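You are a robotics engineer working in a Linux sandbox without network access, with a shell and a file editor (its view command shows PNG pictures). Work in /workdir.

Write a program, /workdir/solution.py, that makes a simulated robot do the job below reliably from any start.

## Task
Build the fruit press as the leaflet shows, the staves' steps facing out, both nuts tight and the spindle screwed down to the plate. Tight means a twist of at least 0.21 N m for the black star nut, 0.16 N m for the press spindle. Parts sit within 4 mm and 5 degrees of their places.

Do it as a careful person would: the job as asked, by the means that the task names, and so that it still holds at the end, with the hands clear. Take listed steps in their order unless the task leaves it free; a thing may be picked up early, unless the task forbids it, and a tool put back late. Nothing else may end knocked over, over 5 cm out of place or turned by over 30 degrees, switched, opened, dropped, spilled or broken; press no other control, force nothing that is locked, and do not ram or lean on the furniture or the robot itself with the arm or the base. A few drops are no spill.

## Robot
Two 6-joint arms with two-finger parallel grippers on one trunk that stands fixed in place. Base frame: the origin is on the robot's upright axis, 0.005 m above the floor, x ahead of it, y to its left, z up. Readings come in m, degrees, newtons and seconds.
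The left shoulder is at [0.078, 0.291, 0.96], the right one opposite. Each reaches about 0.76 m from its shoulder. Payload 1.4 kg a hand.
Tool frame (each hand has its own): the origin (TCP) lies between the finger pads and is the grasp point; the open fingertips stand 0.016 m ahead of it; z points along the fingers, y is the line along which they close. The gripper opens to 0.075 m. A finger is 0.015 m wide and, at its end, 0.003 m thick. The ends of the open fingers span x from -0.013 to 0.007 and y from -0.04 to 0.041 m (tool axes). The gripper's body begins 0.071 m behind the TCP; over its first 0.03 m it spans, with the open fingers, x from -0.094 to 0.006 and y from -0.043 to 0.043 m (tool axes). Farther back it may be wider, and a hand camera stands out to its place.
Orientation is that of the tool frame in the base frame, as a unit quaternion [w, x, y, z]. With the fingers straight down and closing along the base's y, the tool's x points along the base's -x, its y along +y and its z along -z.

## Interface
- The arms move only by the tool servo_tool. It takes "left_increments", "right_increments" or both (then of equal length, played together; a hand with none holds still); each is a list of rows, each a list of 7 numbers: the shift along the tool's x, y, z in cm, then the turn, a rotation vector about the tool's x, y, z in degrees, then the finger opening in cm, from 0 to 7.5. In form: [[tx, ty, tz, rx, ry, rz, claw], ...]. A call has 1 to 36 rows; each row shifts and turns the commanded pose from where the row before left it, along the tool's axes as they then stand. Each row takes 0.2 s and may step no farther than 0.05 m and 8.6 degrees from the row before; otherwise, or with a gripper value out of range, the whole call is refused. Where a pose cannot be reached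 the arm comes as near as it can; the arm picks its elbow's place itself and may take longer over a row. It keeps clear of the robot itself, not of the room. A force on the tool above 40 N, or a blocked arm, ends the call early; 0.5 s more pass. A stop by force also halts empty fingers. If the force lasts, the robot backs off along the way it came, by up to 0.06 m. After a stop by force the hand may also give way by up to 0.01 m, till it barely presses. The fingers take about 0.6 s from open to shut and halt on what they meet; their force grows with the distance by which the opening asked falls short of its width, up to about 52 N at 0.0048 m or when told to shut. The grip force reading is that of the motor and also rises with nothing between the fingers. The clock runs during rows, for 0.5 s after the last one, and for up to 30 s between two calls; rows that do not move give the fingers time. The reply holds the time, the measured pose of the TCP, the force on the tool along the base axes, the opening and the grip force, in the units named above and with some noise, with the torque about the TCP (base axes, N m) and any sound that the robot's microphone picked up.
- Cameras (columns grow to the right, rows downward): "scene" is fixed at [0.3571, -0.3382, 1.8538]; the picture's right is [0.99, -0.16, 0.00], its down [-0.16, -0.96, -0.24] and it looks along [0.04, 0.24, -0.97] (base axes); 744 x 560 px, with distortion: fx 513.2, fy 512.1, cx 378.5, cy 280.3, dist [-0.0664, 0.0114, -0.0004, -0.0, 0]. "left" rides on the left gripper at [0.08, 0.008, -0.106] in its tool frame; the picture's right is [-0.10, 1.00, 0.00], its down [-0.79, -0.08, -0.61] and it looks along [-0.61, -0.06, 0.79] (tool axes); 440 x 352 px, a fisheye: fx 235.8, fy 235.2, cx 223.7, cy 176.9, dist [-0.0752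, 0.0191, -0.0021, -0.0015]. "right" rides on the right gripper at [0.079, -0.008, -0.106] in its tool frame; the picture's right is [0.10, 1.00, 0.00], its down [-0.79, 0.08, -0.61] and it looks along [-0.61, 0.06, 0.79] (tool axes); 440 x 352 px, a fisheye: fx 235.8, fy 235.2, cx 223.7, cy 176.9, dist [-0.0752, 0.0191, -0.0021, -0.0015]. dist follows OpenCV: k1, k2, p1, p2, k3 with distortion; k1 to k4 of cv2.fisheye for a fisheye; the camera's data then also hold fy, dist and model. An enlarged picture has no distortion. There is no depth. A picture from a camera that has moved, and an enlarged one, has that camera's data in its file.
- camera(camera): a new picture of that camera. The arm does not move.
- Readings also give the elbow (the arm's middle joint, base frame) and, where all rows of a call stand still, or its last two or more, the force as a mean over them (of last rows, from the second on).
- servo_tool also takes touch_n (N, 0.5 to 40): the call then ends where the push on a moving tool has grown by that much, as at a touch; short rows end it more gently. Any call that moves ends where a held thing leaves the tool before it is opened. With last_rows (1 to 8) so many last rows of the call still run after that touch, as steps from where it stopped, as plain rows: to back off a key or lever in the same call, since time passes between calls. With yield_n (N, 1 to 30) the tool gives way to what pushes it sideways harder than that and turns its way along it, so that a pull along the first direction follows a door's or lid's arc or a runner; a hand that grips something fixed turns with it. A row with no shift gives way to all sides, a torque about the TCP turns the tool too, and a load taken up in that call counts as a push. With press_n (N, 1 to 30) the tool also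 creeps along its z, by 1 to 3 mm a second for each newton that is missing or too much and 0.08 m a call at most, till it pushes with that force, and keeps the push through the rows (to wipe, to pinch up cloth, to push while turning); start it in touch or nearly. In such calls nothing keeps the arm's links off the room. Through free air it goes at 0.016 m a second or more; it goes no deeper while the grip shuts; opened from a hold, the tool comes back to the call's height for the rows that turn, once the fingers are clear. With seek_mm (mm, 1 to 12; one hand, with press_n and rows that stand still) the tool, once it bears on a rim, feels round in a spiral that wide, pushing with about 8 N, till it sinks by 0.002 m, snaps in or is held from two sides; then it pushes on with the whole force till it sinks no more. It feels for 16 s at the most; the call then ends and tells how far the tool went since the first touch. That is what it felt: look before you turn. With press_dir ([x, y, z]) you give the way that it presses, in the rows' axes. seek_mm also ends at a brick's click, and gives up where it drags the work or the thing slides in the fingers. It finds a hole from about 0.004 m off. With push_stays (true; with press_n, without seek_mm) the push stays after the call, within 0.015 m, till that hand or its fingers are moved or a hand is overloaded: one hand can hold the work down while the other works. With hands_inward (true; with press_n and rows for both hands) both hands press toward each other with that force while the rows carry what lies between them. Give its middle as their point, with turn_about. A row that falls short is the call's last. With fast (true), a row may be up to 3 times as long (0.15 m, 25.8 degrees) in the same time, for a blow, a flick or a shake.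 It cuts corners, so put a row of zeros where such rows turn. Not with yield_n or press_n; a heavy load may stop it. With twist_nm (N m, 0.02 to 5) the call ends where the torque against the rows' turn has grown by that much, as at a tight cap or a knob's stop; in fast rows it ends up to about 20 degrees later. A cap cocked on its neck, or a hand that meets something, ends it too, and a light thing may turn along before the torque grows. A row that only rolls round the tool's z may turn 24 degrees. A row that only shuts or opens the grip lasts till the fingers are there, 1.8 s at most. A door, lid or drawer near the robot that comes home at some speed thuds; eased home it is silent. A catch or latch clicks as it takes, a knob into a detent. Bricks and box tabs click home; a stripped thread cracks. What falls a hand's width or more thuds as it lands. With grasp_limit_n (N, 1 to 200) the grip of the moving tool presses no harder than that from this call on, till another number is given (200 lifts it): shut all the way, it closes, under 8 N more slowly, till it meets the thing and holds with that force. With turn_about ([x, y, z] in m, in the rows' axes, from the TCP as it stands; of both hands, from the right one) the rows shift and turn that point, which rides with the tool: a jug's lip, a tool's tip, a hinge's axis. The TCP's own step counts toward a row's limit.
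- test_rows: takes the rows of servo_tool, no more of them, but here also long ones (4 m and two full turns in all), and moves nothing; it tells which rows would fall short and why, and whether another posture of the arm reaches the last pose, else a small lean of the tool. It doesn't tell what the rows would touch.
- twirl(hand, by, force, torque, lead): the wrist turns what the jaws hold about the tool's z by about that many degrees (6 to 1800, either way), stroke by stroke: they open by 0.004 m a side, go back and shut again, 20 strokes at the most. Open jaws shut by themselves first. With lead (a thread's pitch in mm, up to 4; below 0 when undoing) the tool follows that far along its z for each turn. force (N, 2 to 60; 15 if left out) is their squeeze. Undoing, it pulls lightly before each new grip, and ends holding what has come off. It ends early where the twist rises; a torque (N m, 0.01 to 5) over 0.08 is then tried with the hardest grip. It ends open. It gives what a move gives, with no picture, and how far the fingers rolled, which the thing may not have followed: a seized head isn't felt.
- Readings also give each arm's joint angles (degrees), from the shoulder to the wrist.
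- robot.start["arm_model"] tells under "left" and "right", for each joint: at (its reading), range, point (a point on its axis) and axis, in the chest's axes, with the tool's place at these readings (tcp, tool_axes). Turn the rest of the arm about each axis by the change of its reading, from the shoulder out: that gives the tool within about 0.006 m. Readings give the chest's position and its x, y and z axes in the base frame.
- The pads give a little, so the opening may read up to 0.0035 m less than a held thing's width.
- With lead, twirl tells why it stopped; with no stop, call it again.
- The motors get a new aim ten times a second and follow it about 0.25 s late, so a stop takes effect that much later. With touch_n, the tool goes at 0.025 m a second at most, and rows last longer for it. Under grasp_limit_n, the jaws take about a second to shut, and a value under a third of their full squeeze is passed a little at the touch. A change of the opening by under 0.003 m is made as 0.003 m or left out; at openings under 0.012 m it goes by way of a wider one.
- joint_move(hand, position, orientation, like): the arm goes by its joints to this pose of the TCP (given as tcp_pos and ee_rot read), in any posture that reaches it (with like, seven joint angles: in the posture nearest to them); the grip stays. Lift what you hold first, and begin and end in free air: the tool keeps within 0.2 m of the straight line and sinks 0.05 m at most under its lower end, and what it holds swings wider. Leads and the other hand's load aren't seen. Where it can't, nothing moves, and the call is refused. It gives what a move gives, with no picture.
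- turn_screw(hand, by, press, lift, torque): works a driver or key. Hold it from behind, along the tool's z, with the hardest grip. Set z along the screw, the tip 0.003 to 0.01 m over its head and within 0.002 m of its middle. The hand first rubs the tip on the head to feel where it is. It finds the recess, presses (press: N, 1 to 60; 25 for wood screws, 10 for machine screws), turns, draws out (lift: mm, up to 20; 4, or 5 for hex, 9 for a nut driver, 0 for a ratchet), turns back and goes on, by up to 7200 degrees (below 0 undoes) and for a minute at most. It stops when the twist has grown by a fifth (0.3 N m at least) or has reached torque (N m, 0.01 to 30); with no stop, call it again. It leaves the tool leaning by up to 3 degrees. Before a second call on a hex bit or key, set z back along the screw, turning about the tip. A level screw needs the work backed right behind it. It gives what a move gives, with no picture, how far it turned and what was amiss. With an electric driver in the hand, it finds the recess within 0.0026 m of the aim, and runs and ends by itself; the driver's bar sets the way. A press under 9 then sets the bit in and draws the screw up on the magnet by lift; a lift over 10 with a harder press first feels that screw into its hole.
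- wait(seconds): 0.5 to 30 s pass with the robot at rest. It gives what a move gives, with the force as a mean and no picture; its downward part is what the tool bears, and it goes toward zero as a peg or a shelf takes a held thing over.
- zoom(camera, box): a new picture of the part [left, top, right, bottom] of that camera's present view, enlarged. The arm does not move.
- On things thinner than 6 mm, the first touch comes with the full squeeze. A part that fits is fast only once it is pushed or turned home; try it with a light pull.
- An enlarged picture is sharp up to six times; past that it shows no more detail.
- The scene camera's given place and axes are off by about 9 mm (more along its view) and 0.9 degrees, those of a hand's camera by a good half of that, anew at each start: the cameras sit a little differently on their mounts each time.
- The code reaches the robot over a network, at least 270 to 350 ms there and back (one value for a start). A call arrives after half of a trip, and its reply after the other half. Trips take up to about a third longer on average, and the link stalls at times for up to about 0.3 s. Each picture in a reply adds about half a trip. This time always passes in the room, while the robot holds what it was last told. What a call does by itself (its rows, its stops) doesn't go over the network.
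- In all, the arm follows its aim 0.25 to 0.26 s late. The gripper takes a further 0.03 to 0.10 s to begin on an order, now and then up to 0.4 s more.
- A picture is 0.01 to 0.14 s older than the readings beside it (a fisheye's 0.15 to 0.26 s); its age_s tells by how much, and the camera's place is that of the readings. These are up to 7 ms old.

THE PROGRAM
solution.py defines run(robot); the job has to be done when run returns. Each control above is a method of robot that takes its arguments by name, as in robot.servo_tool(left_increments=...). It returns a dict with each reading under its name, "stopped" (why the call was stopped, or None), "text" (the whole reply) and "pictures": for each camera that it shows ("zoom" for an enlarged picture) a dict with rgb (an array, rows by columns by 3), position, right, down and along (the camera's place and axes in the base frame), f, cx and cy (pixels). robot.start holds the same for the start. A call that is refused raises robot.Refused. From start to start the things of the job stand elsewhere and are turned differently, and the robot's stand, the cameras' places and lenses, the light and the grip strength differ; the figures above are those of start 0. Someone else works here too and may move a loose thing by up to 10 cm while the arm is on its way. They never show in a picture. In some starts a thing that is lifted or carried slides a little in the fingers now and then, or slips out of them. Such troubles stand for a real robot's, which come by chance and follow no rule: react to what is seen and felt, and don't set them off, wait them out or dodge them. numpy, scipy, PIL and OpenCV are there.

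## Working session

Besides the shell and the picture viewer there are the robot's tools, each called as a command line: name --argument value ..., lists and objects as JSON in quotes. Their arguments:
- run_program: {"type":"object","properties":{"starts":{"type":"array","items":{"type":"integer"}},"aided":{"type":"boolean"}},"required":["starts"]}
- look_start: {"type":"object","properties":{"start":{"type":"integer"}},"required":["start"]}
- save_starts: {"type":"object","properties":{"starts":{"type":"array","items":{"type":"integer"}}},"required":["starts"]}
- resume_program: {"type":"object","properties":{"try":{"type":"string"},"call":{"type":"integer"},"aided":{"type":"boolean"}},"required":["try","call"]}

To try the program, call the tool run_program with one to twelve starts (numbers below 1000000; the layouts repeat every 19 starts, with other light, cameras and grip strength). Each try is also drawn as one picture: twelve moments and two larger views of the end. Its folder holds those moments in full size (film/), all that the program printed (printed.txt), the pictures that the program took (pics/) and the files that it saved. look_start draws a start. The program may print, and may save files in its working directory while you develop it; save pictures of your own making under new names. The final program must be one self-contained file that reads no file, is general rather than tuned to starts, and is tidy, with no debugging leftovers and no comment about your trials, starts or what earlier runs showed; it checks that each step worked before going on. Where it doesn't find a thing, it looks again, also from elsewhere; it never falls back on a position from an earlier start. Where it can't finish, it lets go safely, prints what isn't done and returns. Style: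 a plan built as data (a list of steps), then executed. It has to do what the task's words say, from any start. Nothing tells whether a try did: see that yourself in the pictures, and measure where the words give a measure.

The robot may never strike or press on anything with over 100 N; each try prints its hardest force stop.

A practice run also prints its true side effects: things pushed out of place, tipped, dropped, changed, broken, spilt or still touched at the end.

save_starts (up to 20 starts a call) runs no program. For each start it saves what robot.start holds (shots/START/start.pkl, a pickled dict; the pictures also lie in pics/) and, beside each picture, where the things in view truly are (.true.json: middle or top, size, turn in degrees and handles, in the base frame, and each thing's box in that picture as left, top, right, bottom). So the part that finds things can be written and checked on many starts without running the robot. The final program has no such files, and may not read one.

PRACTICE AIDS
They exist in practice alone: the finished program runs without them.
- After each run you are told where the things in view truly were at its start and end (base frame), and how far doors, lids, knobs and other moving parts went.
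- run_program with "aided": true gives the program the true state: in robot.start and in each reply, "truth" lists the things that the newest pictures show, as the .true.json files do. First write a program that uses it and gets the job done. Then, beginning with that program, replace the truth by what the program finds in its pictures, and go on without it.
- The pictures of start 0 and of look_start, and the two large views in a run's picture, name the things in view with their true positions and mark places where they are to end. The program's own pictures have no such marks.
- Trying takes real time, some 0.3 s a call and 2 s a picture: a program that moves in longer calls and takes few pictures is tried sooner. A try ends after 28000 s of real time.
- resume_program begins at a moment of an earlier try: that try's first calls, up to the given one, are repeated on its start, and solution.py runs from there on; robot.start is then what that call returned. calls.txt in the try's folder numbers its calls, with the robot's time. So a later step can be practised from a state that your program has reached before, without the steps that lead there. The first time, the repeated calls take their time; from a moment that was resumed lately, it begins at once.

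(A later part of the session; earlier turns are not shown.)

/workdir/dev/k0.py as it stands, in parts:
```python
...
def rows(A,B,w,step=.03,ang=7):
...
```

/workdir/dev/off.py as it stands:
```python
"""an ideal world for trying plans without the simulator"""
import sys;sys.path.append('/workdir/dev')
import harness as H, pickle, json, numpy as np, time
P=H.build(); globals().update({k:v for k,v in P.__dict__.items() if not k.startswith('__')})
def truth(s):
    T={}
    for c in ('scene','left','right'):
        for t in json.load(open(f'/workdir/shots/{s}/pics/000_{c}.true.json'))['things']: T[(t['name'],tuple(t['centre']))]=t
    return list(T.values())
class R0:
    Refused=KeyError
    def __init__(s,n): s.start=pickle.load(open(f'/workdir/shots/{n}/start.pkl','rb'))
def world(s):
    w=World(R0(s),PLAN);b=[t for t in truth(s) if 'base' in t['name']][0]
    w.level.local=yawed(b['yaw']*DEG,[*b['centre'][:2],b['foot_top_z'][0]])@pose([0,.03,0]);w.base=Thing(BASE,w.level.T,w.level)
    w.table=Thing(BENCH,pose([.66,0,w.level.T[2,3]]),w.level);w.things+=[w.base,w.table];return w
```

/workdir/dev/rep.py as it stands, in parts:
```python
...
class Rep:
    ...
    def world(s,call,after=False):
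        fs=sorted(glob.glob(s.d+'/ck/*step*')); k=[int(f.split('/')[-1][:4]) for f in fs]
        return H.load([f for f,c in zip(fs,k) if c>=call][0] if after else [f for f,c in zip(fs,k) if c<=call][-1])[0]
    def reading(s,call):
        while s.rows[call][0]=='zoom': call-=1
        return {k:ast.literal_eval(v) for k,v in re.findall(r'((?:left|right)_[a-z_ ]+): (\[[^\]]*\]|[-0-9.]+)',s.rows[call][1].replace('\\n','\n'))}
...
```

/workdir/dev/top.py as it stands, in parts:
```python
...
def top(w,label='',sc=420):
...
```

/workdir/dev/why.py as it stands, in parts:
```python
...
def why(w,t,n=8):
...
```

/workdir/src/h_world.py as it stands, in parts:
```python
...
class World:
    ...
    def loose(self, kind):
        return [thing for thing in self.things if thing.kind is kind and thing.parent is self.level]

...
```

```bash
cd /workdir; cat src/f_plan.py
```

```text
# ---------------------------------------------------------------- planning

class Thing(Frame):
    """Something in the room."""

    def __init__(self, kind, T, parent):
        super().__init__(T, None, kind.mesh)
        self.kind, self.place, self.tight, self.vacated = kind, None, False, []
        self.put(T, parent)

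    def off(self):
        """How far a part is from its place on the press, in the axes of that place."""
        return twist(inv(self.place.T) @ self.T)

    def sits_well(self, mm=4.0, degrees=5.0, thread=0.0):
        off = self.off()
        off[2] -= np.clip(off[2], 0, thread * MM)
        return norm(off[:3]) < mm * MM and norm(off[3:] * (1, 1, self.kind.turns < 8)) < degrees * DEG

    def skin(self):
        return apply(self.T, self.kind.skin)

    def centre(self):
        return apply(self.T, self.mesh.centre)

    def distance(self, points, within):
        """The distance of points from the thing, where that is less than `within`."""
        near = cdist([self.centre()], points)[0] < self.mesh.radius + within
        distance = within.copy()
        if near.any():
            distance[near] = self.kind.distance(apply(inv(self.T), points[near]))
        return distance


def room(points, obstacles, radius=0.0, enough=0.03):
    """The least gap between the obstacles and each set of balls."""
    radius = np.broadcast_to(radius, points.shape[:-1]).ravel()
    distance = within = radius + enough
    for obstacle in obstacles:
        distance = np.minimum(distance, obstacle.distance(points.reshape(-1, 3), within))
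    return (distance - radius).reshape(points.shape[:-1]).min(-1)


def clearance(arm, q, obstacles, opening=None):
    """The least gap round an arm in each posture: with what it holds, or empty at another opening."""
    chain = arm.chain(q)
    gap = room(arm.balls(chain, max(arm.width, arm.opening) if opening is None else opening), obstacles, BALL_RADIUS)
    if opening is None and arm.held:
        gap = np.minimum(gap, room(apply(chain[6] @ arm.held.local, arm.held.kind.skin), obstacles))
    return gap


def displaced(arm, q, shift):
    """A posture with the tool shifted, and otherwise much the same."""
    for _ in range(6):
        chain = arm.chain(q)
        J = jacobian(chain, chain[6, :3, 3]) * np.repeat([1, 0.1], 3)[:, None]
        q = np.clip(q + np.linalg.solve(J.T @ J + 4e-4 * np.eye(6), shift @ J[:3] / 6), *(JOINT_RANGE + [[3 * DEG], [-3 * DEG]]))
    return q


def route(arm, goal, obstacles):
    """Waypoints in joint space that keep clear of the obstacles, or None."""
    ends = np.array([arm.q, goal])
    tight = np.minimum(clearance(arm, ends, obstacles), 0.022) - 0.002
    if tight[1] < -0.006:
        return None
    span = np.array([0.5, 0.5, 0.4, 0.24, 0.17, 0.1])
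    nodes = [*ends, *[displaced(arm, q, h * Z) for q in (*ends, ends.mean(0)) for h in (0.04, 0.09, 0.16, 0.26)]]
    rng = np.random.default_rng(0)
    for extra, slope, wide in ((0, 0.2, 0.02), (0, 0.03, 0.02), (40, 0.03, 0.016), (40, 0, 0.008)):
        nodes += [nodes[k % 14] + rng.normal(0, 18 * DEG, 6) for k in range(extra)]
        nodes += [displaced(arm, arm.q, np.r_[aside, h]) for aside in rng.uniform(-0.15, 0.15, (extra // 2, 2)) for h in (0, 0.16)]
        points = np.array([q for k, q in enumerate(nodes) if k < 2 or (in_range(q) and clearance(arm, q, obstacles) > 0.008)])
        cost = cdist(points * span, points * span) + 0.05
        known = set()
        while True:
            length, before = dijkstra(cost, indices=1, return_predecessors=True)
            if length[0] > 100:
                break
            way = [0]
            while way[-1] != 1:
                way.append(before[way[-1]])
            legs = [leg for leg in zip(way, way[1:]) if leg not in known]
            if not legs:
                return points[way[1:]]
            a, b = legs[0]
            q = np.linspace(points[a], points[b], int(cost[a, b] / 0.012))
            needed = np.minimum((tight + slope * cdist(q * span, ends * span)).min(1), wide)
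            if (clearance(arm, q, obstacles) < needed).any():
                cost[a, b] = cost[b, a] = 1000
            known.add((a, b))
    return None


def viewpoints(arm, target, obstacles, distances, rolls=(0,)):
    """Free postures from which the hand's camera sees a point beside its fingers, and where the camera then is."""
    heading, slant, distance, roll = grid(np.arange(0, 360, 15) * DEG, np.arange(10, 75, 12) * DEG, distances, rolls).T
    sight = tool_axes(heading, slant, roll * DEG)
    place = target - sight[:, :, 2] * distance[:, None]
    q = arm.solve(poses(place, sight @ rot(14 * DEG * Y)) @ pose(-arm.eye.frame.local[:3, 3]))
    easy = np.flatnonzero(awkwardness(q) < 0.8)
    free = easy[clearance(arm, q[easy], obstacles, WIDE_OPEN) > 0.025]
    return q[free], place[free]


KEY_BALLS = (BALL_LINK == 6) & ((BALL_PLACE[:, 2] > 0.014) | (BALL_PLACE[:, 0] > 0.08) | (BALL_PLACE[:, 2] < -0.17))
LIFT, LEAST_GAP = [pose(0.04 * Z)], 0.0012
Carry = namedtuple("Carry", "thing arm grasp to goal")


def rough_costs(world, kind, places):
    """For each place of a part, the cost of each grasp with each arm, heeding only the joints and the table."""
    if len(places) > 60:
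        return np.vstack([rough_costs(world, kind, some) for some in np.array_split(places, 2)])
    tools = places[:, None] @ kind.grasps
    costs = np.full((len(places), 2, len(kind.grasps)), np.inf)
    down = tools[..., 2, 2] < 0.2
    for k, arm in enumerate(world.arms):
        costs[:, k][down] = awkwardness(arm.solve(tools[down]))
    some = np.isfinite(costs).any(1)
    low = np.zeros(some.shape, bool)
    low[some] = room(apply(tools[some], BALL_PLACE[KEY_BALLS]), [world.table], BALL_RADIUS[KEY_BALLS]) < 0
    return np.where(low[:, None], np.inf, costs + kind.costs)


def true_costs(world, kind, place, rough, gap, moves, obstacles, care=1.0):
    """The costs at one place, with the fingers `gap` off the part and room for the given moves from there."""
    costs = np.full(rough.shape, np.inf)
    others = [thing for thing in obstacles if thing is not world.table]
    for k, arm in enumerate(world.arms):
        some = np.flatnonzero(np.isfinite(rough[k]))
        q = arm.solve(np.array([UPRIGHT, *moves])[:, None] @ place @ kind.grasps[some])
        cost = care * awkwardness(q).max(0) + kind.costs[some]
        some, q, cost = some[cost < np.inf], q[:, cost < np.inf], cost[cost < np.inf]
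        balls = arm.balls(arm.chain(q), np.minimum(kind.widths[some] + 2 * gap, WIDE_OPEN))
        spare = room(balls, others, BALL_RADIUS, 0.01).min(0)
        rising = balls[0] + np.array([0, 0.015, 0.035])[:, None, None, None] * Z * bool(moves)
        clear = room(rising, [world.table, Thing(kind, place, None)], BALL_RADIUS, 0.001).min(0) > 0
        costs[k, some] = np.where(clear & (spare > 0), cost + 2 * (1 - spare / 0.01) ** 2, np.inf)
    return costs


def free_places(world, kind, obstacles, rests):
    """Poses in which a part can be put down for a while: on the table or, if it is broad, on top of the rack."""
    spots = apply(world.table.T, grid(np.arange(-0.32, 0.1, 0.015), np.arange(-0.56, 0.57, 0.015), [0.0]))
    reach = cdist(spots[:, :2], [arm.root.T[:2, 3] for arm in world.arms]).min(1)
    others = [thing for thing in obstacles if thing is not world.table]
    spare = room(spots[:, None] + 0.01 * Z, others, enough=0.13)
    spare = np.minimum(spare, apply(inv(world.table.T), spots)[:, 0] + 0.36)
    chosen = []
    for k in np.argsort(np.abs(reach - 0.42) / 4 - spare):
        if 0.25 < reach[k] < 0.68 and spare[k] > 0.035 and all(norm(spots[k] - spot) > 0.04 for spot in chosen):
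            chosen.append(spots[k])
    turns = np.array([T for rest in rests for T in kind.yaws(rest, (22.5 if kind.turns == 2 else 45) * DEG)])
    places = np.array([shifted(turns, spot) for spot in chosen[:50]]).reshape(-1, 4, 4)
    skins = apply(places, kind.skin)
    on_top = (np.abs(apply(inv(world.table.T), skins)[..., :2]) < (0.35, 0.62)).all((1, 2))
    places = places[on_top & (room(skins, others) > 0.012)]
    for rack in world.loose(RACK) if kind in (*HOOPS, PLATE) else ():
        high = np.vstack([rack.T @ shifted(turns[turns[:, 2, 2] > 0.9999], (x, 0, 0.025)) for x in (-0.055, -0.03, 0, 0.03, 0.055)])
        places = np.vstack([places, high[room(apply(high, kind.skin), [thing for thing in others if thing is not rack]) > 0.012]])
    return places


def unsteadiness(world, kind, places):
    """A cost for putting a part down near the table's edge, or other than in its usual resting pose."""
    alike = np.abs(places[:, None, 2, 2] - np.array(kind.rests)[:, 2, 2]) < 1e-3
    inward = (inv(world.table.T) @ places)[:, 0, 3] + 0.36
    return 8.0 - 3 * alike[:, 0] - 5 * alike.any(1) + 8 * np.maximum(0.13 - inward, 0)


def place_aside(world, arm, wish=None, shun=None):
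    """Where to put the held part down: as wished if the hand can, else where it is handy and far from the points `shun`."""
    kind, obstacles = arm.held.kind, world.obstacles(arm)

    def postures(places):
        return arm.solve(np.array([places, shifted(places, 0.04 * Z)]) @ inv(arm.held.local))

    def possible(place):
        q = postures(place)
        return awkwardness(q).max() < np.inf and clearance(arm, q, obstacles, min(arm.width + 0.016, WIDE_OPEN)).min() > -0.0015

    if wish is not None and possible(wish):
        return wish
    hanging = pose(turn=tool_axes(0, 20 * DEG)) @ arm.held.local
    hanging[2, 3] -= min(apply(hanging, kind.skin)[:, 2].min(), -0.02)
    places = free_places(world, kind, obstacles, [*kind.rests[:3], hanging])
    costs = 3 * unsteadiness(world, kind, places) + np.minimum(rough_costs(world, kind, places), 6).min(2).mean(1)
    if shun is not None:
        costs += 40 * np.maximum(0.3 - cdist(places[:, :3, 3], shun).min(1), 0)
    costs += 12 * sum(norm(places[:, :3, 3] - spot, axis=1) < 0.07 for spot in arm.held.vacated)
    places = (places[:, None] @ yawed(np.arange(kind.turns) * 2 * np.pi / kind.turns)).reshape(-1, 4, 4)
    costs = np.repeat(costs, kind.turns) + awkwardness(postures(places)).max(0)
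    for place in filter(possible, places[np.argsort(costs)[:1500]]):
        return place
    raise Blocked(f"there is no room to put the {kind.name} down")


def pick_costs(world, thing, shift=0.0, without=()):
    """The cost of picking a part up with each arm and grasp, were it shifted or were some other things gone."""
    T, others = shifted(thing.T, shift), [other for other in world.at_rest() if other not in (thing, *without)]
    return true_costs(world, thing.kind, T, rough_costs(world, thing.kind, T[None])[0], 0.005, LIFT, others)


def movable(world):
    """The loose parts that can be picked up, at least once the other loose parts are gone."""
    parts = [thing for kind in world.steps for thing in world.loose(kind)]
    return [thing for thing in parts if pick_costs(world, thing, without=parts).min() < 8]


def cheapest(starts, spots, goals):
    """The best way from a start to a goal by up to two spots: its cost, the rows that it uses and its first hold."""
    to_go = [goals.min(0)]
    for _ in range(2 if len(spots) else 0):
        to_go.append((spots + (spots + to_go[-1]).min(1, keepdims=True)).min(0) + 3)
    totals = starts + np.array(to_go)[:, None]
    hops, start, first_hold = np.unravel_index(totals.argmin(), totals.shape)
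    rows, hold = [start], first_hold
    for onward in to_go[:hops][::-1]:
        spot = (spots[:, hold] + (spots + onward).min(1)).argmin()
        hold = (spots[spot] + onward).argmin()
        rows.append(len(starts) + spot)
    return totals.min(), rows + [len(starts) + len(spots) + goals[:, hold].argmin()], first_hold


def plan_carry(world, parts, goals, moves, bias=0.0):
    """The first carry on the best way to bring one of some like parts to one of the goals, or None.

    `moves` lead from a goal to where the hand must also be able to go; `bias` is added to the goals' costs.
    """
    kind, best = parts[0].kind, (np.inf, None)
    rest = [thing for thing in world.things if [thing] != parts]
    for by_table in (False, True):
        places = np.array([*[part.T for part in parts], *(free_places(world, kind, rest, kind.rests[:3]) if by_table else []), *goals])
        a, b = len(parts), len(places) - len(goals)
        costs, checked = rough_costs(world, kind, places) + 0.3, set()
        flat, unsteady = costs.reshape(len(places), -1), unsteadiness(world, kind, places[a:b])[:, None]
        for _ in range(120):
            total, rows, hold = cheapest(flat[:a], flat[a:b] + unsteady / 2, flat[b:] + bias)
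            if total == np.inf:
                break
            if checked.issuperset(rows):
                arm, grasp = divmod(hold, len(kind.grasps))
                carry = Carry(parts[rows[0]], world.arms[arm], grasp, places[rows[1]], rows[1] - b if len(rows) == 2 else None)
                LOG("  plan", kind.name, round(total, 2), rows, carry.arm.hand, grasp, "lean", round(LEANS[grasp % len(LEANS)] / DEG), len(checked))  # DEV
                best = min(best, (total, carry), key=first)
                break
            for row in set(rows) - checked:
                obstacles = [thing for thing in world.things if thing is not parts[row]] if row < a else rest
                gap, ways = (0.005, LIFT) if row < a else (0.012, LIFT) if row < b else (LEAST_GAP, moves)
                costs[row] = true_costs(world, kind, places[row], costs[row], gap, ways, obstacles, 1 if row < b else 2)
                checked.add(row)
        if best[0] < 4.5:
            break
    return best[1]


def filling_costs(world, kind, places, moves):
    """The cost of filling all places, beginning with each: a part that is in can block the way to the next."""
    options = []
    for place, rough in zip(places, rough_costs(world, kind, places)):
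        costs = true_costs(world, kind, place, rough, LEAST_GAP, moves, [t for t in world.things if t not in world.loose(kind)])
        option = []
        for arm, cost in zip(world.arms, costs):
            some = np.isfinite(cost) & (kind.costs < MAKESHIFT)
            balls = arm.balls(arm.chain(arm.solve(place @ kind.grasps[some])), kind.widths[some] + 2 * LEAST_GAP)
            spare = [room(balls, [Thing(kind, other, None)] * (other != place).any().item(), BALL_RADIUS, 0.01) for other in places]
            option.append(np.array([cost[some], *spare]))
        options.append(np.hstack(option))
    count = len(places)
    to_go = np.zeros(2 ** count)
    for filled in range(2 ** count - 2, -1, -1):
        present = np.array([filled >> k & 1 for k in range(count)], bool)
        ways = []
        for k in np.flatnonzero(~present):
            spare = options[k][1:][present].min(0, initial=0.01)
            cost = np.where(spare > 0, options[k][0] + 2 * (1 - spare / 0.01) ** 2, np.inf)
            ways.append(cost.min(initial=50) + to_go[filled | 1 << k])
        to_go[filled] = min(ways)
    return np.array(ways)


def pulling_costs(world, shift, parts):
    """The cost of pulling the base with each arm and grasp, by the spout or a post that leads, once some parts are gone."""
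    base, leans = world.base, np.resize(LEANS, len(BASE.grasps))
    others = [thing for thing in world.things if thing not in (base, *parts) and thing.kind is not CUP]
    leading = unit(BASE.grasps[:, :2, 3] + (0, 0.02)) @ unit(shift @ base.T[:3, :2]) > np.where(BASE.costs, 0.9, 0.4)
    rough = np.where(leading, rough_costs(world, BASE, base.T[None])[0], np.inf)
    return true_costs(world, BASE, base.T, rough, 0.005, [*LIFT, pose(shift)], others) - leans


def plan_base_shift(world, pockets):
    """A pull on the base that brings staves, pockets or nuts well within reach, and the parts in its way; None if none helps."""
    base, home, everything, parts = world.base, world.base.T, world.things, set(movable(world))

    def cost(shift):
        swept = [Thing(BASE, shifted(home, part * shift), None) for part in (0.5, 1.1) if shift.any()]
        crowd = [thing for thing in everything if thing.parent is world.level
                 and thing not in (base, world.table) and room(thing.skin(), swept) < min(room(thing.skin(), [base]), 0.005) - 0.001]
        effort = 5 * pulling_costs(world, shift, parts).min() + 1000 * shift @ shift + 3 if shift.any() else 0
        if effort == np.inf or not parts.issuperset(crowd) or apply(inv(world.table.T), base.skin() + shift)[:, 0].min() < -0.39:
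            return np.inf, shift, crowd
        base.put(shifted(home, 0.85 * shift), world.level)
        world.things = [thing for thing in everything if thing not in crowd]
        total = effort + 4 * len(crowd) + screwing_cost(world) + filling_costs(world, STAVE, base.T @ pockets, LIFT).min()
        total += sum(min(pick_costs(world, stave, without=world.loose(STAVE)).min(), 50) for stave in world.loose(STAVE))
        world.things = everything
        base.put(home, world.level)
        LOG("  base shift", shift / MM, total, len(crowd))  # DEV
        return total, shift, crowd

    now = cost(0 * Z)[0]
    if now < 50:
        return None
    ways = -axis_turn(2, bearing(home[:3, 0]) + np.arange(-120, 121, 20) * DEG)[:, :, 1]
    total, *pull = min((cost(length * way) for length in (0.042, 0.07, 0.1, 0.135) for way in ways), key=first)
    return pull if total < now - 20 else None


Drag = namedtuple("Drag", "cost arm hook start rise slack shift")


def slides(world, thing):
    """The free, straight slides over the table that bring a part nearer to hand, each with a cost for where it ends."""
    def cost(shift):
        return min(pick_costs(world, thing, shift).min(), 8) + 30 * max(world.reach(thing.centre() + shift) - handy, 0) + 3 * norm(shift)

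    skin, others = thing.skin(), [other for other in world.at_rest() if other not in (thing, world.table)]
    handy = 0.55 + 1.5 * np.ptp(skin[:, 2])
    least, now, options = min(room(skin, others) - 0.001, 0.005), cost(0 * Z), []
    for way in axis_turn(2, np.arange(0, 360, 10) * DEG)[:, :, 0]:
        shifts, best = np.arange(0.01, 0.165, 0.01)[:, None] * way, now
        for shift in shifts[1:np.cumprod(room(skin + shifts[:, None], others) > least).sum()][::-2][::-1]:
            if (total := cost(shift)) < best - 0.5:
                best = total
                options.append((total, shift))
    return sorted(options, key=first)


def hook_poses(world, arm, entry, way, blade):
    """Ways to set a blade's lowest point behind a part: the tool's axes, that point, its room (mm) behind and aside, and a cost."""
    leans = np.arange(24, 85, 6) if world.reach(entry) > 0.35 else np.arange(-60, 25, 12)
    heading, lean, roll, slack, aside = grid(range(-30, 31, 10), leans, range(-100, 101, 25), (8, 12, 17, 26, 40), (0, -32, 32)).T
    R = tool_axes(bearing(entry - arm.root.T[:3, 3]) + heading * DEG, lean * DEG, roll * DEG)
    return R, blade[(R[:, 2] @ blade.T).argmin(1)], slack, aside, (slack / 20) ** 2 + 2 * (aside != 0)


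def loop_poses(arm, entry, way, kind, hold):
    """The same for a hoop that is held by a lug and laid round the part, sloping a little."""
    heading, slope, slack, aside = grid(range(-50, 51, 10), (4, 8, 12, 16, 20), (9, 14, 22, 35, 55, 80), (0, -15, 15, -28, 28)).T
    R = tool_axes(bearing(entry - arm.root.T[:3, 3]) + heading * DEG, np.arctan2(-hold[0, 2], -hold[2, 2]) - slope * DEG)
    wall = apply(hold, kind.mesh.points[:256:4])
    return R, wall[(way @ R @ wall.T).argmin(1)], slack, aside, 15 / slack + slack / 100 + (aside / 25) ** 2 + (heading / 50) ** 2


def plan_drag(world, thing, options, arms, kind=None, hold=None):
    """How best to make one of a part's slides with the shut fingers, or with a kind of part held in the pose `hold`; or None."""
    others = [other for other in world.at_rest() if other not in (thing, world.table) and other.kind is not kind]
    blade = apply(hold, np.vstack([kind.mesh.points, kind.skin[:40]])) if kind else PAD[PAD[:, 2] > 0.0155]
    rise = (np.ptp(thing.skin()[:, 2]) + 0.03 if kind in HOOPS else 0.04) * Z
    radii, best = np.r_[BALL_RADIUS, np.zeros(len(blade))], None
    for (cost, shift), arm in itertools.product(options, arms):
        if best and best.cost < cost + 1.2:
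            break
        way = unit(shift)
        line = np.r_[thing.centre()[:2], world.table.T[2, 3] + 0.003] + np.arange(-0.13, 0.13, 0.001)[:, None] * way
        solid = room(line[:, None] + 0.005 * Z, [thing]) < 0
        entry = line[np.flatnonzero(solid[1:] & ~solid[:-1]).max(initial=0)]
        R, hook, slack, aside, total = loop_poses(arm, entry, way, kind, hold) if kind in HOOPS else hook_poses(world, arm, entry, way, blade)
        high = (R[:, 2] * hook).sum(1) - (R[:, 2] @ blade.T).min(1)
        start = poses(entry + np.c_[aside * MM, -slack * MM, high] @ [np.cross(way, Z), way, Z], R) @ poses(-hook, np.eye(3))
        total += cost + (high / 0.005) ** 2 + np.where(high < 0.011, 0, np.inf)
        order = np.flatnonzero(total + awkwardness(arm.solve(start)) < (best.cost if best else np.inf))
        pull = shift + MM * np.outer(slack[order], way)
        q = arm.solve(np.array([shifted(start[order], by) for by in (rise, rise / 2, *[pull * k / 6 for k in range(7)], pull + rise)]))
        total[order] += awkwardness(q).max(0)
        rows = np.argsort(total[order])[:(total[order] < (best.cost if best else np.inf)).sum()]
        for some in np.array_split(rows, len(rows) // 100 + 1):
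            chain = arm.chain(q[:, some])
            balls = np.concatenate([arm.balls(chain, kind.widths[0] if kind else 0.0), apply(chain[6], blade)], -2)
            free = ((room(balls[:3], [thing], radii, 0.005).min(0) > 0.003)
                    & (room(balls[2], [world.table], radii + 0.008 * (radii > 0.01), 0.005) > -0.001))
            free[free] = room(balls[:, free], others, radii, 0.005).min(0) > 0.003
            steps = np.arange(0, 0.09 if kind in HOOPS else 0.03, 0.001)
            touches = ((k, room(each + steps[:, None, None] * way, [thing], radii) < 0) for k, each in zip(order[some[free]], balls[2, free]))
            k, touch = next((option for option in touches if option[1].any()), (None, None))
            if k is not None:
                best = Drag(total[k], arm, hook[k], start[k], rise, steps[touch.argmax()] * way, shift)
                LOG("  drag", arm.hand, kind and kind.name, total[k], cost, shift / MM, high[k] / MM, slack[k], aside[k], arm.solve(start[k]) / DEG)  # DEV
                break
    return best
```

```bash
cd /workdir; cat src/k_reach.py; ./lr 046_start1027 965 1045; ls runs/046_start1027/film | tail -3
```

```text
# ---------------------------------------------------------------- parts that the hands can't get at

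RAKES = [*itertools.product(HOOPS, (13, 15, 17, 18)),
         *itertools.product([PLATE], (4, 7, 10, 12, len(PLATE.grasps) // 2 + 4, len(PLATE.grasps) // 2 + 8))]


def pull_base(world, shift, crowd):
    """Clear the way and pull the base nearer, in short strokes."""
    base, parts = world.base, movable(world)
    k, number = divmod(pulling_costs(world, shift, parts).argmin(), len(BASE.grasps))
    arm, strokes = world.arms[k], 1 + int(norm(shift) / 0.055)
    q = arm.solve(poses(grid((0, 0.5, 1), (0, 0.04)) @ [shift, Z], np.eye(3)) @ base.T @ BASE.grasps[number])
    for thing in sorted(parts, key=lambda thing: world.reach(thing.centre())):
        if thing in crowd or clearance(arm, q, [thing], 0.045).min() < 0.004:
            set_aside(world, thing, [(base.T @ BASE.grasps[number])[:3, 3] + shift])
    world.make_way(world.other(arm))
    for _ in range(strokes):
        reach_for(world, arm, base, number)
        tug(world, arm, shift / strokes)


def tug(world, arm, shift):
    """Pinch the base, pull with no more force than it takes, and let go."""
    base, opening, goal = world.base, arm.opening, shifted(arm.tool.T, shift)
    arm.grip(0)
    for force in range(2, 25, 3):
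        rest = (goal - arm.tool.T)[:3, 3] @ unit(shift)
        LOG("  pull", force, rest / MM, arm.width / MM, arm.miss(goal, (0, 0, 0)) / np.repeat([MM, DEG], 3))  # DEV
        if rest < 0.004 or not grasps_that_fit(arm, BASE).any():
            break
        path = arm.toward(np.array([shifted(goal, -back * unit(shift)) for back in np.linspace(rest, 0.001, 16)]))
        arm.follow(path, False, np.array([arm.strain(force * unit(shift), (0, 0, 0), q) for q in path]))
    base.put(shifted(base.T, (shift + (arm.tool.T - goal)[:3, 3]) * (1, 1, 0)), world.level)
    arm.relax()
    arm.grip(opening)
    arm.lift()
    see(world, [arm.eye, world.eye], base, 6, 5)


def drag(world, thing, plan):
    """Lower the shut fingers or what they hold behind a part, and draw it over the table."""
    arm, before = plan.arm, thing.centre()
    world.make_way(world.other(arm))
    arm.grip(0)
    world.move(arm, arm.solve(shifted(plan.start, plan.rise)))
    if arm.held:
        inspect(world, arm, [arm.eye, world.eye], [arm.held], 0.008)
    see(world, [arm.eye, world.eye], thing)
    start = shifted(plan.start, thing.centre() - before)
    arm.settle(shifted(start, plan.rise - 0.015 * Z), tolerance((1.5, 1.5, 4), 5), plan.hook, 5)
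    arm.glide(start, 0.004)
    arm.settle(start, tolerance((4, 4, 1.5), 6), plan.hook, 3)
    end = shifted(start, plan.slack + plan.shift)
    arm.glide(shifted(end, -0.005 * Z), 0.003, learn=False)
    thing.put(shifted(thing.T, plan.shift), world.level)
    arm.glide(shifted(end, -0.02 * unit(plan.shift)), 0.003, learn=False)
    arm.lift(plan.rise[2])
    see(world, [arm.eye, world.eye], thing, 9, 15)


def drag_near(world, thing, arms, limit):
    """Drag a part, while there is a way that costs less than `limit`; gives whether it can then be picked up."""
    for _ in range(4):
        rake = arms[0].held
        plan = plan_drag(world, thing, slides(world, thing), arms, rake and rake.kind, rake and rake.local)
        if plan is None or plan.cost > limit:
            return False
        drag(world, thing, plan)
        if pick_costs(world, thing).min() < np.inf:
            return True
    return False


def rake_near(world, thing):
    """Draw a far part near with a hoop or with the plate, which may tip it; gives whether there was a way to try."""
    options, tall = slides(world, thing), np.ptp(thing.skin()[:, 2]) > 0.06
    plans = [(plan.cost + kind.costs[number] / 5 + 8 * (tall and kind is PLATE), plan, kind, number) for kind, number in RAKES
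             if kind is not thing.kind and world.loose(kind)
             and (plan := plan_drag(world, thing, options, world.arms, kind, inv(kind.grasps[number])))]
    for _, plan, kind, number in sorted(plans, key=first):
        bias = np.full((2, len(kind.grasps)), np.inf)
        bias[world.arms.index(plan.arm), number + len(LEANS) * np.arange(kind.turns)] = 0
        goals = shifted(plan.start, plan.rise) @ inv(kind.grasps[number]) @ yawed(np.arange(kind.turns) * 2 * np.pi / kind.turns)
        if plan_carry(world, world.loose(kind), goals, [], bias.ravel()):
            take(world, kind, goals, [], bias.ravel())
            drag_near(world, thing, [plan.arm], np.inf)
            put_down(world, plan.arm, shun=[thing.centre()])
            return True
    return False


def draw_near(world, thing):
    """Bring a part nearer with the fingers or with another part; gives whether there was a way to try."""
    before, tall = thing.centre(), np.ptp(thing.skin()[:, 2]) > 0.06
    if (not tall and drag_near(world, thing, world.arms, 6)) or rake_near(world, thing):
        return True
    return drag_near(world, thing, world.arms, np.inf) or norm(thing.centre() - before) > 0.01


def free_part(world, thing, plan_for):
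    """Drag a part nearer if it can't be picked up; move what else keeps `plan_for` from finding a carry."""
    near = pick_costs(world, thing).min() < np.inf
    gaps = {other: cdist(other.skin(), thing.skin()).min() for kind in world.steps for other in world.loose(kind) if other is not thing}
    for other in sorted(gaps, key=gaps.get):
        if (near or pick_costs(world, thing, without=[other]).min() < 6) and pick_costs(world, other).min() < np.inf:
            world.things.remove(other)
            carry = plan_for([thing])
            world.things.append(other)
            if carry:
                return set_aside(world, other, [thing.centre(), carry.to[:3, 3]])
    if draw_near(world, thing):
        return None
    for other in sorted((other for other in gaps if gaps[other] < 0.12), key=gaps.get):
        if pick_costs(world, other).min() < np.inf:
            return set_aside(world, other, [thing.centre()])
        if draw_near(world, other):
            return None
    world.forget(thing)
    raise Hopeless(f"no hand can bring the {thing.kind.name} to its place")
970 CHECKPOINT step12 real 1899 cpu 120 MB 347
970 plan crossbar 4.92 [(0), (2)] left 488 lean 54 2
970 plan crossbar 4.92 [(0), (248)] left 488 lean 54 2
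975 settle [-0.69 -3.13 -2.75 -0.5 0.29 -0.91] 1.07 |1x 2 (0.74, 364)
976 settle [1.4 -0.4 -3.63 -0.41 0.5 0.25] 0.73
978 settle [1.42 0.26 -2.98 -0.09 0.07 -0.08] 2.10 |1x 1 (0.7, 249)
979 settle [0.68 -0.56 -0.62 0.62 0.92 -0.19] 0.81
980 gripped crossbar 488 26.0 25.4 0.00
983 in hand [-0.6 0.25 1.51 0.15 1.64 -0.83] |1x 2 (0.72, 395)
985 !! servo_tool stopped in row 7 (left hand): the held thing left the tool; the commanded pose is now the measured one ['stopped in row 7 (left hand
986 Setback with the crossbar on the posts: stopped in row 7 (left hand): the held thing left the tool; the commanded pose is now the measured one
986 TROUBLE the crossbar on the posts stopped in row 7 (left hand): the held thing left the tool; the commanded pose is now the measured one ['run:86'
1009 searched [0.59 -0.04 0.78] 2 [] |1x 1 (0.7, 234)
1009 CHECKPOINT search real 1981 cpu 130 MB 347
1015 suspect steel hoop 0.72 247.85 [1.89 -5.95 0. ]
1020 checked steel hoop True True [-0.37 -3.15 -0.26 -0.07 0.17 0.16] |4x 2 (0.44, 323) (0.74, 392)
1020 CHECKPOINT step12 real 1998 cpu 132 MB 347
1020 Setback with the crossbar on the posts: no hand can bring the crossbar to its place
1020 TROUBLE the crossbar on the posts no hand can bring the crossbar to its place ['run:86', 'insert:318', 'fetch:182', 'take:166', 'free_part:121']
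1041 searched [0.7 0.01 0.78] 2 [] |1x 1 (0.7, 235)
1041 CHECKPOINT search real 2110 cpu 189 MB 347
09_1231s.png
10_1438s.png
11_1743s.png
```

```bash
cd /workdir/dev; cat top.py why.py; cat > t_1027.py <<'E'
from rep import *
from top import top
from why import why
R=Rep('046_start1027'); w0=R.world(971); w=R.world(1021); bar=w.loose(BAR)[0]
print(w0.loose(BAR)[0].T, w.base.T, inv(w.base.T)@bar.T,sep='\n')
for c in (983,984,985,986): r=R.reading(c); print(c,R.rows[c][0],r['left_tcp_pos'],r['left_width'],R.rows[c][1].count('], ['))
why(w,bar)
H.S['out']='/workdir/v'
cv2.imwrite('/workdir/v/a.png',np.hstack([top(w0,'before',1),top(w,'after',1)]))
E
python t_1027.py; ls ../runs/046_start1027
```

```text
from off import *
import cv2
COL={UNKNOWN:(200,200,200),TABLE:(190,220,190),WOOD:(60,130,190),RED:(40,40,200),BLACK:(0,0,0),STEEL:(160,130,130),WHITE:(255,255,255),BRASS:(0,200,220),GREY:(110,100,100)}
def top(w,label='',sc=420):
    im=np.full((int(1.3*sc),int(1.0*sc),3),235,np.uint8); px=lambda p:np.round(np.c_[p[:,0]*sc,(0.6-p[:,1])*sc]*16).astype(np.int32)
    tri=[]
    for t in w.things:
        p=apply(t.T,t.mesh.points)
        tri+=[(p[f,2].mean()-(t.kind is TRUNK)*.17*1-(t.kind is BENCH),p[f],m) for f,m in zip(t.mesh.faces,t.mesh.material)]
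    for z,p,m in sorted(tri,key=lambda a:a[0]): cv2.fillConvexPoly(im,px(p),COL[m],cv2.LINE_AA,4)
    for a in w.arms:
        for r in (.01,.66,.75): cv2.circle(im,tuple(int(v) for v in px(a.root.T[None,:3,3])[0]),int(r*sc*16),(255,120,0),1,cv2.LINE_AA,4)
    cv2.putText(im,str(label),(5,20),0,.7,(0,0,255),2); return im
if __name__=='__main__':
    H.sheet([top(H.load(f'/workdir/dev/sv/w{s}.pkl')[0],s) for s in sys.argv[1:]],4,'/workdir/v/a.png')
from off import *
np.set_printoptions(precision=3,suppress=True,linewidth=200)
def why(w,t,n=8):
    K=t.kind; r=rough_costs(w,K,t.T[None])[0]; print(K.name,t.centre(),'up',t.T[2,:3],'low',round((apply(t.T,t.mesh.points)[:,2].min()-w.table.T[2,3])/MM,1),'reach',[round(norm((t.centre()-a.root.T[:3,3])[:2]),3).item() for a in w.arms],np.isfinite(r).sum(1), r.min(1))
    out=[]
    for k,a in enumerate(w.arms):
      for g in np.flatnonzero(np.isfinite(r[k])):
        T=t.T@K.grasps[g]; q=a.solve(np.array([T,shifted(T,.04*Z)])); b=a.balls(a.chain(q),min(K.widths[g]+.01,WIDE_OPEN))
        hits={o.kind.name+'*'*(o is t):round(c*1e3,1) for o in w.things if (c:=float(room(b,[o],BALL_RADIUS).min()))<0.001}
        out.append((-min(hits.values(),default=0)+5*(awkwardness(q).max()==np.inf),a.hand,int(g),int(g//len(LEANS)),round(LEANS[g%len(LEANS)]/DEG),round(r[k,g],1).item(),awkwardness(q).round(1).tolist(),round(K.widths[g]/MM),hits))
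    for o in sorted(out,key=first)[:n]: print('  ',*o[1:])
if __name__=='__main__':
  for f in sys.argv[1:]:
    w=H.load(f)[0]
    for t in w.loose(STAVE): why(w,t)
[[-0.067 -0.998  0.     0.322]
 [ 0.998 -0.067  0.    -0.272]
 [ 0.     0.     1.     0.74 ]
 [ 0.     0.     0.     1.   ]]
[[ 0.093  0.996  0.     0.579]
 [-0.996  0.093  0.    -0.049]
 [ 0.     0.     1.     0.742]
 [ 0.     0.     0.     1.   ]]
[[-0.971  0.239  0.    -0.052]
 [-0.239 -0.971  0.     0.129]
 [ 0.     0.     1.    -0.002]
 [ 0.     0.     0.     1.   ]]
983 zoom [0.3203, -0.2598, 0.808] 0.0254 0
984 servo_tool [0.5811, 0.1859, 1.0026] 0.0252 37
985 servo_tool [0.5844, -0.0268, 1.0237] 0.0 12
986 joint_move [0.586, -0.0271, 1.0262] 0.0 2
crossbar [0.702 0.015 0.751] up [0. 0. 1.] low 0.0 reach [0.709, 0.712] [0 0] [inf inf]
calls.txt
ck
film
film.png
log.txt
o
pics
printed.txt
raw.txt
solution.py
src
```

```bash
cd /workdir/dev; sed -i "s/'before',1)/'before',520)/; s/'after',1)/'after',520)/" t_1027.py; python t_1027.py >/dev/null; sed -n 85,175p ../src/b_models.py
```

```text
    return solids


def stave_section(z, half, inner, outer):
    x = np.linspace(half, -half, 7)
    return np.c_[np.r_[-half, half, x], np.r_[inner, inner, np.sqrt((58.5 + outer) ** 2 - x * x) - 58.5], np.full(9, z)]


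def stave_kind():
    sections = [(0, 18, -6.5, 6.5), (72.8, 18, -6.5, 6.5), (73, 18, -6.5, 2), (91.8, 18, -6.5, 2), (95, 16.5, -5, 0.5)]
    flat = [pose(np.array([0, 47.5 * s, 6.5]) * MM, 90 * DEG * s * X) for s in (1, -1)]
    on_edge = [tipped(90 * s, -47.5 * s, 18) for s in (1, -1)]
    grasps = grips([(0, -2.25)], (0, 180), 77, 15, 8.5) + grips([(0, -3.4)], (90, -90), 78, 14, 36, 0.2, short=4)
    for skew, width, cost in ((20, 21, MAKESHIFT), (35, 28, 4), (47, 32, 4), (58, 35, 5), (78, 36.5, 0.9)):
        grasps += grips([(0, -3)], (skew, -skew, 180 + skew, 180 - skew), 77, 15, width, cost)
    grasps += grips([(0, -2.25)], [turn + skew for turn in (0, 180) for skew in range(-30, 31, 10)], 77, 15, 18, 4, short=14)
    for s, lying, edgewise in zip((1, -1), flat, on_edge):
        grasps += grips([(0, -16 * s)], (90, -90), 2.5, 9, 36, 1.5, lying)
        grasps += grips([(0, -36 * s), (0, 10 * s), (0, 34 * s)], (90, -90), 2.5, 9, 36, MAKESHIFT, lying)
        for skew in (-40, -20, 20, 40):
            grasps += grips([(0, -20 * s), (0, 20 * s)], (skew + 90, skew - 90), 2.5, 9, 36 + abs(skew) / 1.7, 3 + abs(skew) / 20, lying)
        grasps += grips([(37 * s, -2.25)], (0, 180), 8, 20, 8.5, 1.5, edgewise)
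    return Kind("stave", [loft([stave_section(*s) for s in sections], WOOD)],
                [slab(-18, 18, -6.5, 5.5, 0, 73), slab(-18, 18, -6.5, 1.2, 73, 94)], 1, 0.03, grasps,
                [UPRIGHT, *flat, *on_edge], flips=(X, Y, Z))


def hoop_kind(name, inner, outer, lug, material):
    grasps = []
    for s in (-1, 1):
        grasps += grips([(s * (outer + 14), 0)], [90 + 90 * s], 3, 13, 2 * lug)
    for angle in (a for a in range(0, 360, 15) if 25 < a % 180 < 155):
        place = (inner + outer) / 2 * axis_turn(2, angle * DEG)[:2, 0]
        grasps += grips([place], (angle + 90, angle - 90), 3, 13, outer - inner, 0.5)
    lugs = [box(s * (outer - 0.3), s * (outer + 21.4), -lug, lug, 0, 16, material) for s in (-1, 1)]
    bulk = [drum(inner, outer, 0, 16), slab(outer, outer + 21.5, -lug, lug, 0, 16),
            slab(-outer - 21.5, -outer, -lug, lug, 0, 16)]
    return Kind(name, [tube(inner, outer, 0, 16, material, 64), *lugs], bulk, 2, 0.08, grasps)


def spindle_kind():
    lying, level = tipped(75.2, -45, 4.2, 22.5), tipped(90, -66, 19.1, 22.5)
    grasps = grips(CENTRE, FLATS, 56, 16, 41) + grips([(18.8, 0)], (0, 180), 11, 18, 41, 0.3, lying)
    grasps += turning_grips(FLATS, (-140, -125, 125, 140), 14, 11.2)
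    for skew in (-1, 0, 1):
        cost, width = MAKESHIFT + abs(skew), 12 + 9 * abs(skew)
        grasps += grips(CENTRE, 15 * skew + np.array([90, -90]), 27, 11, width, cost, level, short=3)
        grasps += grips([(-27, 0)], 23 * skew + np.array([0, 180]), 3.5, 12, width, cost, lying)
    return Kind("spindle", [column([(3.9, 0), (5.6, 5), (5.6, 60)], STEEL, 20), column([(20.7, 60), (20.7, 72)], BLACK, 8)],
                [drum(0, 6, 0, 60), drum(0, 20.5, 60, 72)], 8, 0.06, grasps, [lying, tipped(180, 0, 72)])


BASE = Kind("base", base_solids(),
            [slab(-125, 125, -150, 90, 0, 12), drum(0, 82, 54, 71), drum(0, 71, 54, 76), drum(0, 28, 12, 54),
             slab(-12, 12, -99, -77, 54, 71), slab(-36, -29.5, -126, -80, 12, 20), slab(29.5, 36, -126, -80, 12, 20),
             *[drum(0, r, 12, top, x) for x in (-102, 102) for r, top in ((7, 178), (4, 206))]],
            grasps=grips([(0, -90)], (90, -90), 58, 12, 23.6) + grips([(-102, 0)], range(-60, 61, 15), 80, 14, 14, 2)
            + grips([(102, 0)], range(120, 241, 15), 80, 14, 14, 2))
CUP = Kind("cup", [tube(25.5, 28, 0, 34, WHITE), column([(25.5, 0), (25.5, 2)], WHITE, 48)], [drum(0, 28, 0, 34)],
           24, 0.03, grips(CENTRE, ROUND, 14, 20, 56) + turning_grips(ROUND, [-42], 17, 56),
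           [UPRIGHT, tipped(90, -17, 28)], 15, [Y])
STAVE = stave_kind()
BLACK_HOOP = hoop_kind("black hoop", 66.5, 69.5, 4.6, BLACK)
STEEL_HOOP = hoop_kind("steel hoop", 62.3, 64.9, 4.3, STEEL)
HOOPS = (BLACK_HOOP, STEEL_HOOP)
PLATE = Kind("plate", [column([(47.5, 0), (49.5, 2), (49.5, 14)], WOOD, 48), column([(13, 14), (13, 96)], WOOD)],
             [drum(0, 49.5, 0, 14), drum(0, 13, 14, 96)], 24, 0.1,
             grips(CENTRE, ROUND, 78, 18, 26) + grips(CENTRE, ROUND, 84, 12, 26, MAKESHIFT))
BAR = Kind("crossbar", [box(-117.8, 117.8, -15, 15, 0, 16, RED), tube(7.6, 13, 16, 22, BRASS, 24),
                        *[column([(4.3, 15), (4.3, 16.1)], UNKNOWN, 20, (x, 0)) for x in (-102, 102)]],
           [slab(-118, 118, -15, 15, 0, 15), drum(0, 13, 15, 22)], 2, 0.25,
           [grasp for x in (0, -40, 40, -60, 60, -80, 80, -105, 105) for grasp in grips([(x, 0)], (0, 180), 3, 13, 30, (x / 60) ** 2)]
           + grips(CENTRE, [a for a in ROUND if 40 < a % 180 < 140], 17, 5, 26, 2.4))
NUT = Kind("nut", [column([(9, 0), (9, 4.5)], BLACK, 24), column([(15, 4.5), (15, 16)], BLACK, 8),
                   column([(4.35, 15), (4.35, 16.1)], GREY, 16)], [drum(0, 15, 0, 16)],
           8, 0.015, grips(CENTRE, FLATS, 5, 11, 27.7) + turning_grips(FLATS, [-45], 11, 27.7),
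           [UPRIGHT, tipped(90, -8, 13.9, 22.5)], flips=[Y])
SPINDLE = spindle_kind()
HOLDER = Kind("spindle holder", [box(-29.5, 29.5, -29.5, 29.5, 0, 35, GREY), column([(6.5, 34), (6.5, 35.1)], BLACK, 16)],
              [slab(-30, 30, -30, 30, 0, 35)], 4)
RACK_SLOTS = grid(np.array([-1.5, -0.5, 0.5, 1.5]) * 51.3, [-23.5, 23.5])
RACK = Kind("rack", [box(-106.5, 106.5, -45, 45, 0, 25, GREY),
                     *[box(x - 18.6, x + 18.6, y - 7.3, y + 7.3, 24, 25.1, BLACK) for x, y in RACK_SLOTS]],
            [slab(-107, 107, -47, 47, 0, 26)], 2)
SEATS = {(STAVE, RACK): [pose(np.r_[slot, 8] * MM) for slot in RACK_SLOTS], (SPINDLE, HOLDER): [pose(8 * MM * Z)]}
LEAFLET = Kind("leaflet", [loft([[(x, 0, 2), (x, 150, 260), (x, 153, 258), (x, 3, 0)] for x in (-208, 208)], WHITE)],
               [slab(-220, 220, -10, 15, 0, 310, -30), slab(-220, 220, 70, 190, 0, 130)])
BENCH = Kind("table", [box(-360, 360, -650, 650, -30, 0, TABLE)], [slab(-365, 900, -1500, 1500, -300, 0)], 2)
TRUNK = Kind("trunk", [box(-70, 170, -425, 425, 835, 893, UNKNOWN), column([(30, 893), (30, 1650)], UNKNOWN, 8, (-30, 0))],
             [slab(-70, 175, -430, 430, 825, 900), drum(0, 45, 0, 1700, -30), drum(0, 100, 0, 850),
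              drum(0, 55, 890, 1010, 60, -300), drum(0, 55, 890, 1010, 60, 300)])
```

View /workdir/v/a.png

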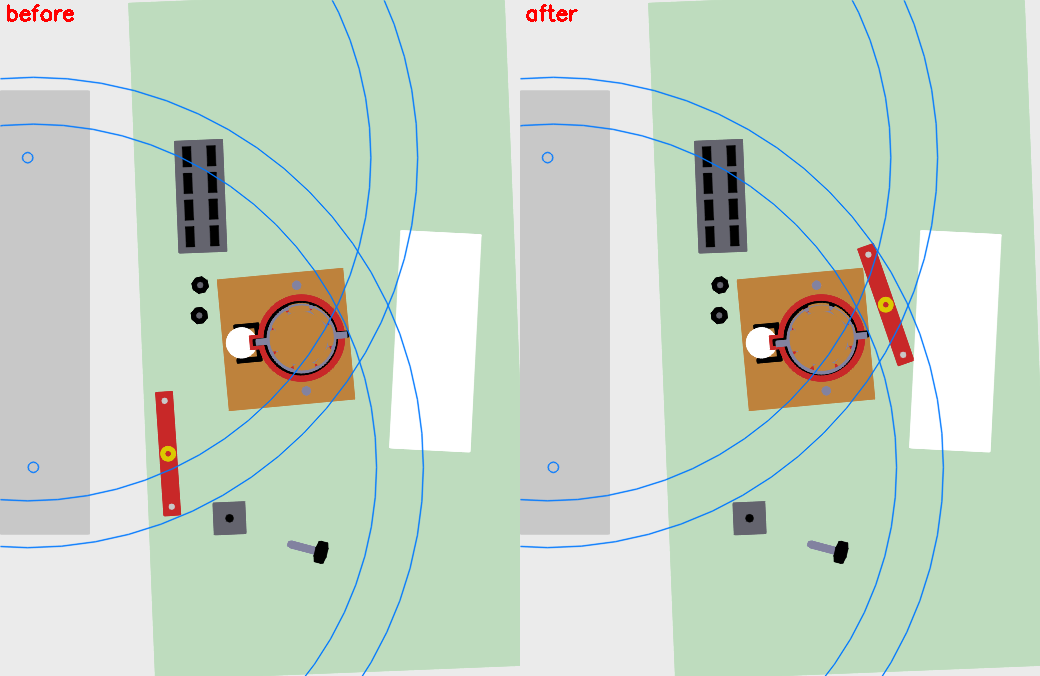

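```bash
cd /workdir; for d in runs/03[0-9]_* runs/04[0-9]_*; do [ -f $d/log.txt ] || continue; n=$(grep -c "TROUBLE.*left the tool" $d/log.txt); e=$(grep -o "The press is built\|Not done: [^;]*" $d/log.txt | tail -1 | cut -c1-40); echo "${d#runs/} [$(grep "TROUBLE.*left the tool" $d/log.txt | sed 's/.*TROUBLE \(the \)\?//; s/ .*\(lift:\|travel:\|put_down\).*/ \1/' | cut -c1-18 | tr '\n' ',')] $e"; done | sed 's/_start/ /' | cut -c1-130
```

```text
030 0 [] 
031 0 [black travel:,steel lift:,] The press is built
031 1 [stave travel:,stave travel:,stave 7 in its poc,] Not done: stave 7 in its pocket, step ou
031 14 [] The press is built
031 15 [] The press is built
031 3 [] The press is built
031 8 [] Not done: stave 8 in its pocket, step ou
032 1 [] The press is built
032 10 [] Not done: stave 8 in its pocket, step ou
032 11 [] The press is built
032 12 [] The press is built
032 13 [] The press is built
032 17 [] The press is built
032 18 [] The press is built
032 2 [] The press is built
032 4 [stave lift:,black travel:,] The press is built
032 5 [] The press is built
032 6 [steel travel:,] The press is built
032 8 [stave lift:,stave 8 in its poc,] The press is built
033 14 [] The press is built
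033 9 [] The press is built
034 21 [] The press is built
034 25 [] Not done: the steel hoop on the staves' 
034 26 [] Not done: stave 7 in its pocket, step ou
034 31 [] The press is built
034 44 [] Not done: stave 7 in its pocket, step ou
034 50 [] The press is built
034 53 [] Not done: the steel hoop on the staves' 
034 54 [] Not done: the second nut tight
034 57 [stave 1 in its poc,] The press is built
034 63 [] The press is built
034 64 [] The press is built
034 7 [] The press is built
037 1000 [] The press is built
037 1003 [stave 1 in its poc,] The press is built
037 1005 [] The press is built
037 1006 [] The press is built
038 1003 [] 
039 1000 [] 
040 1006 [] 
041 1003 [] 
042 1000 [] 
043 1012 [spindle lift:,] The press is built
043 1013 [] The press is built
043 1014 [] Not done: stave 8 in its pocket, step ou
043 1015 [] The press is built
043 1016 [] The press is built
043 1017 [plate travel:,] The press is built
043 1018 [] Not done: stave 8 in its pocket, step ou
043 1019 [] The press is built
043 1020 [spindle lift:,] The press is built
043 1021 [] The press is built
043 1022 [] The press is built
043 1023 [plate lift:,] The press is built
044 1014 [] The press is built
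044 1018 [] Not done: stave 8 in its pocket, step ou
044 140 [] Not done: stave 5 in its pocket, step ou
044 2002 [] The press is built
044 2003 [stave lift:,stave travel:,] Not done: stave 8 in its pocket, step ou
044 2022 [] The press is built
044 26 [] Not done: stave 7 in its pocket, step ou
044 27 [] The press is built
044 37 [] Not done: stave 8 in its pocket, step ou
044 44 [stave travel:,stave lift:,stave travel:,] Not done: stave 8 in its pocket, step ou
045 1018 [] The press is built
045 26 [] The press is built
045 27 [] The press is built
045 49 [] The press is built
045 8 [] The press is built
046 1024 [] The press is built
046 1025 [] The press is built
046 1026 [steel lift:,steel travel:,] Not done: the steel hoop on the staves' 
046 1027 [crossbar travel:,] Not done: the crossbar on the posts
046 1028 [] The press is built
046 1029 [black lift:,steel travel:,] The press is built
046 1030 [] The press is built
046 1031 [] The press is built
046 1032 [] The press is built
046 1033 [steel lift:,plate travel:,] The press is built
046 1034 [] Not done: the crossbar on the posts
046 2003 [crossbar travel:,] The press is built
```

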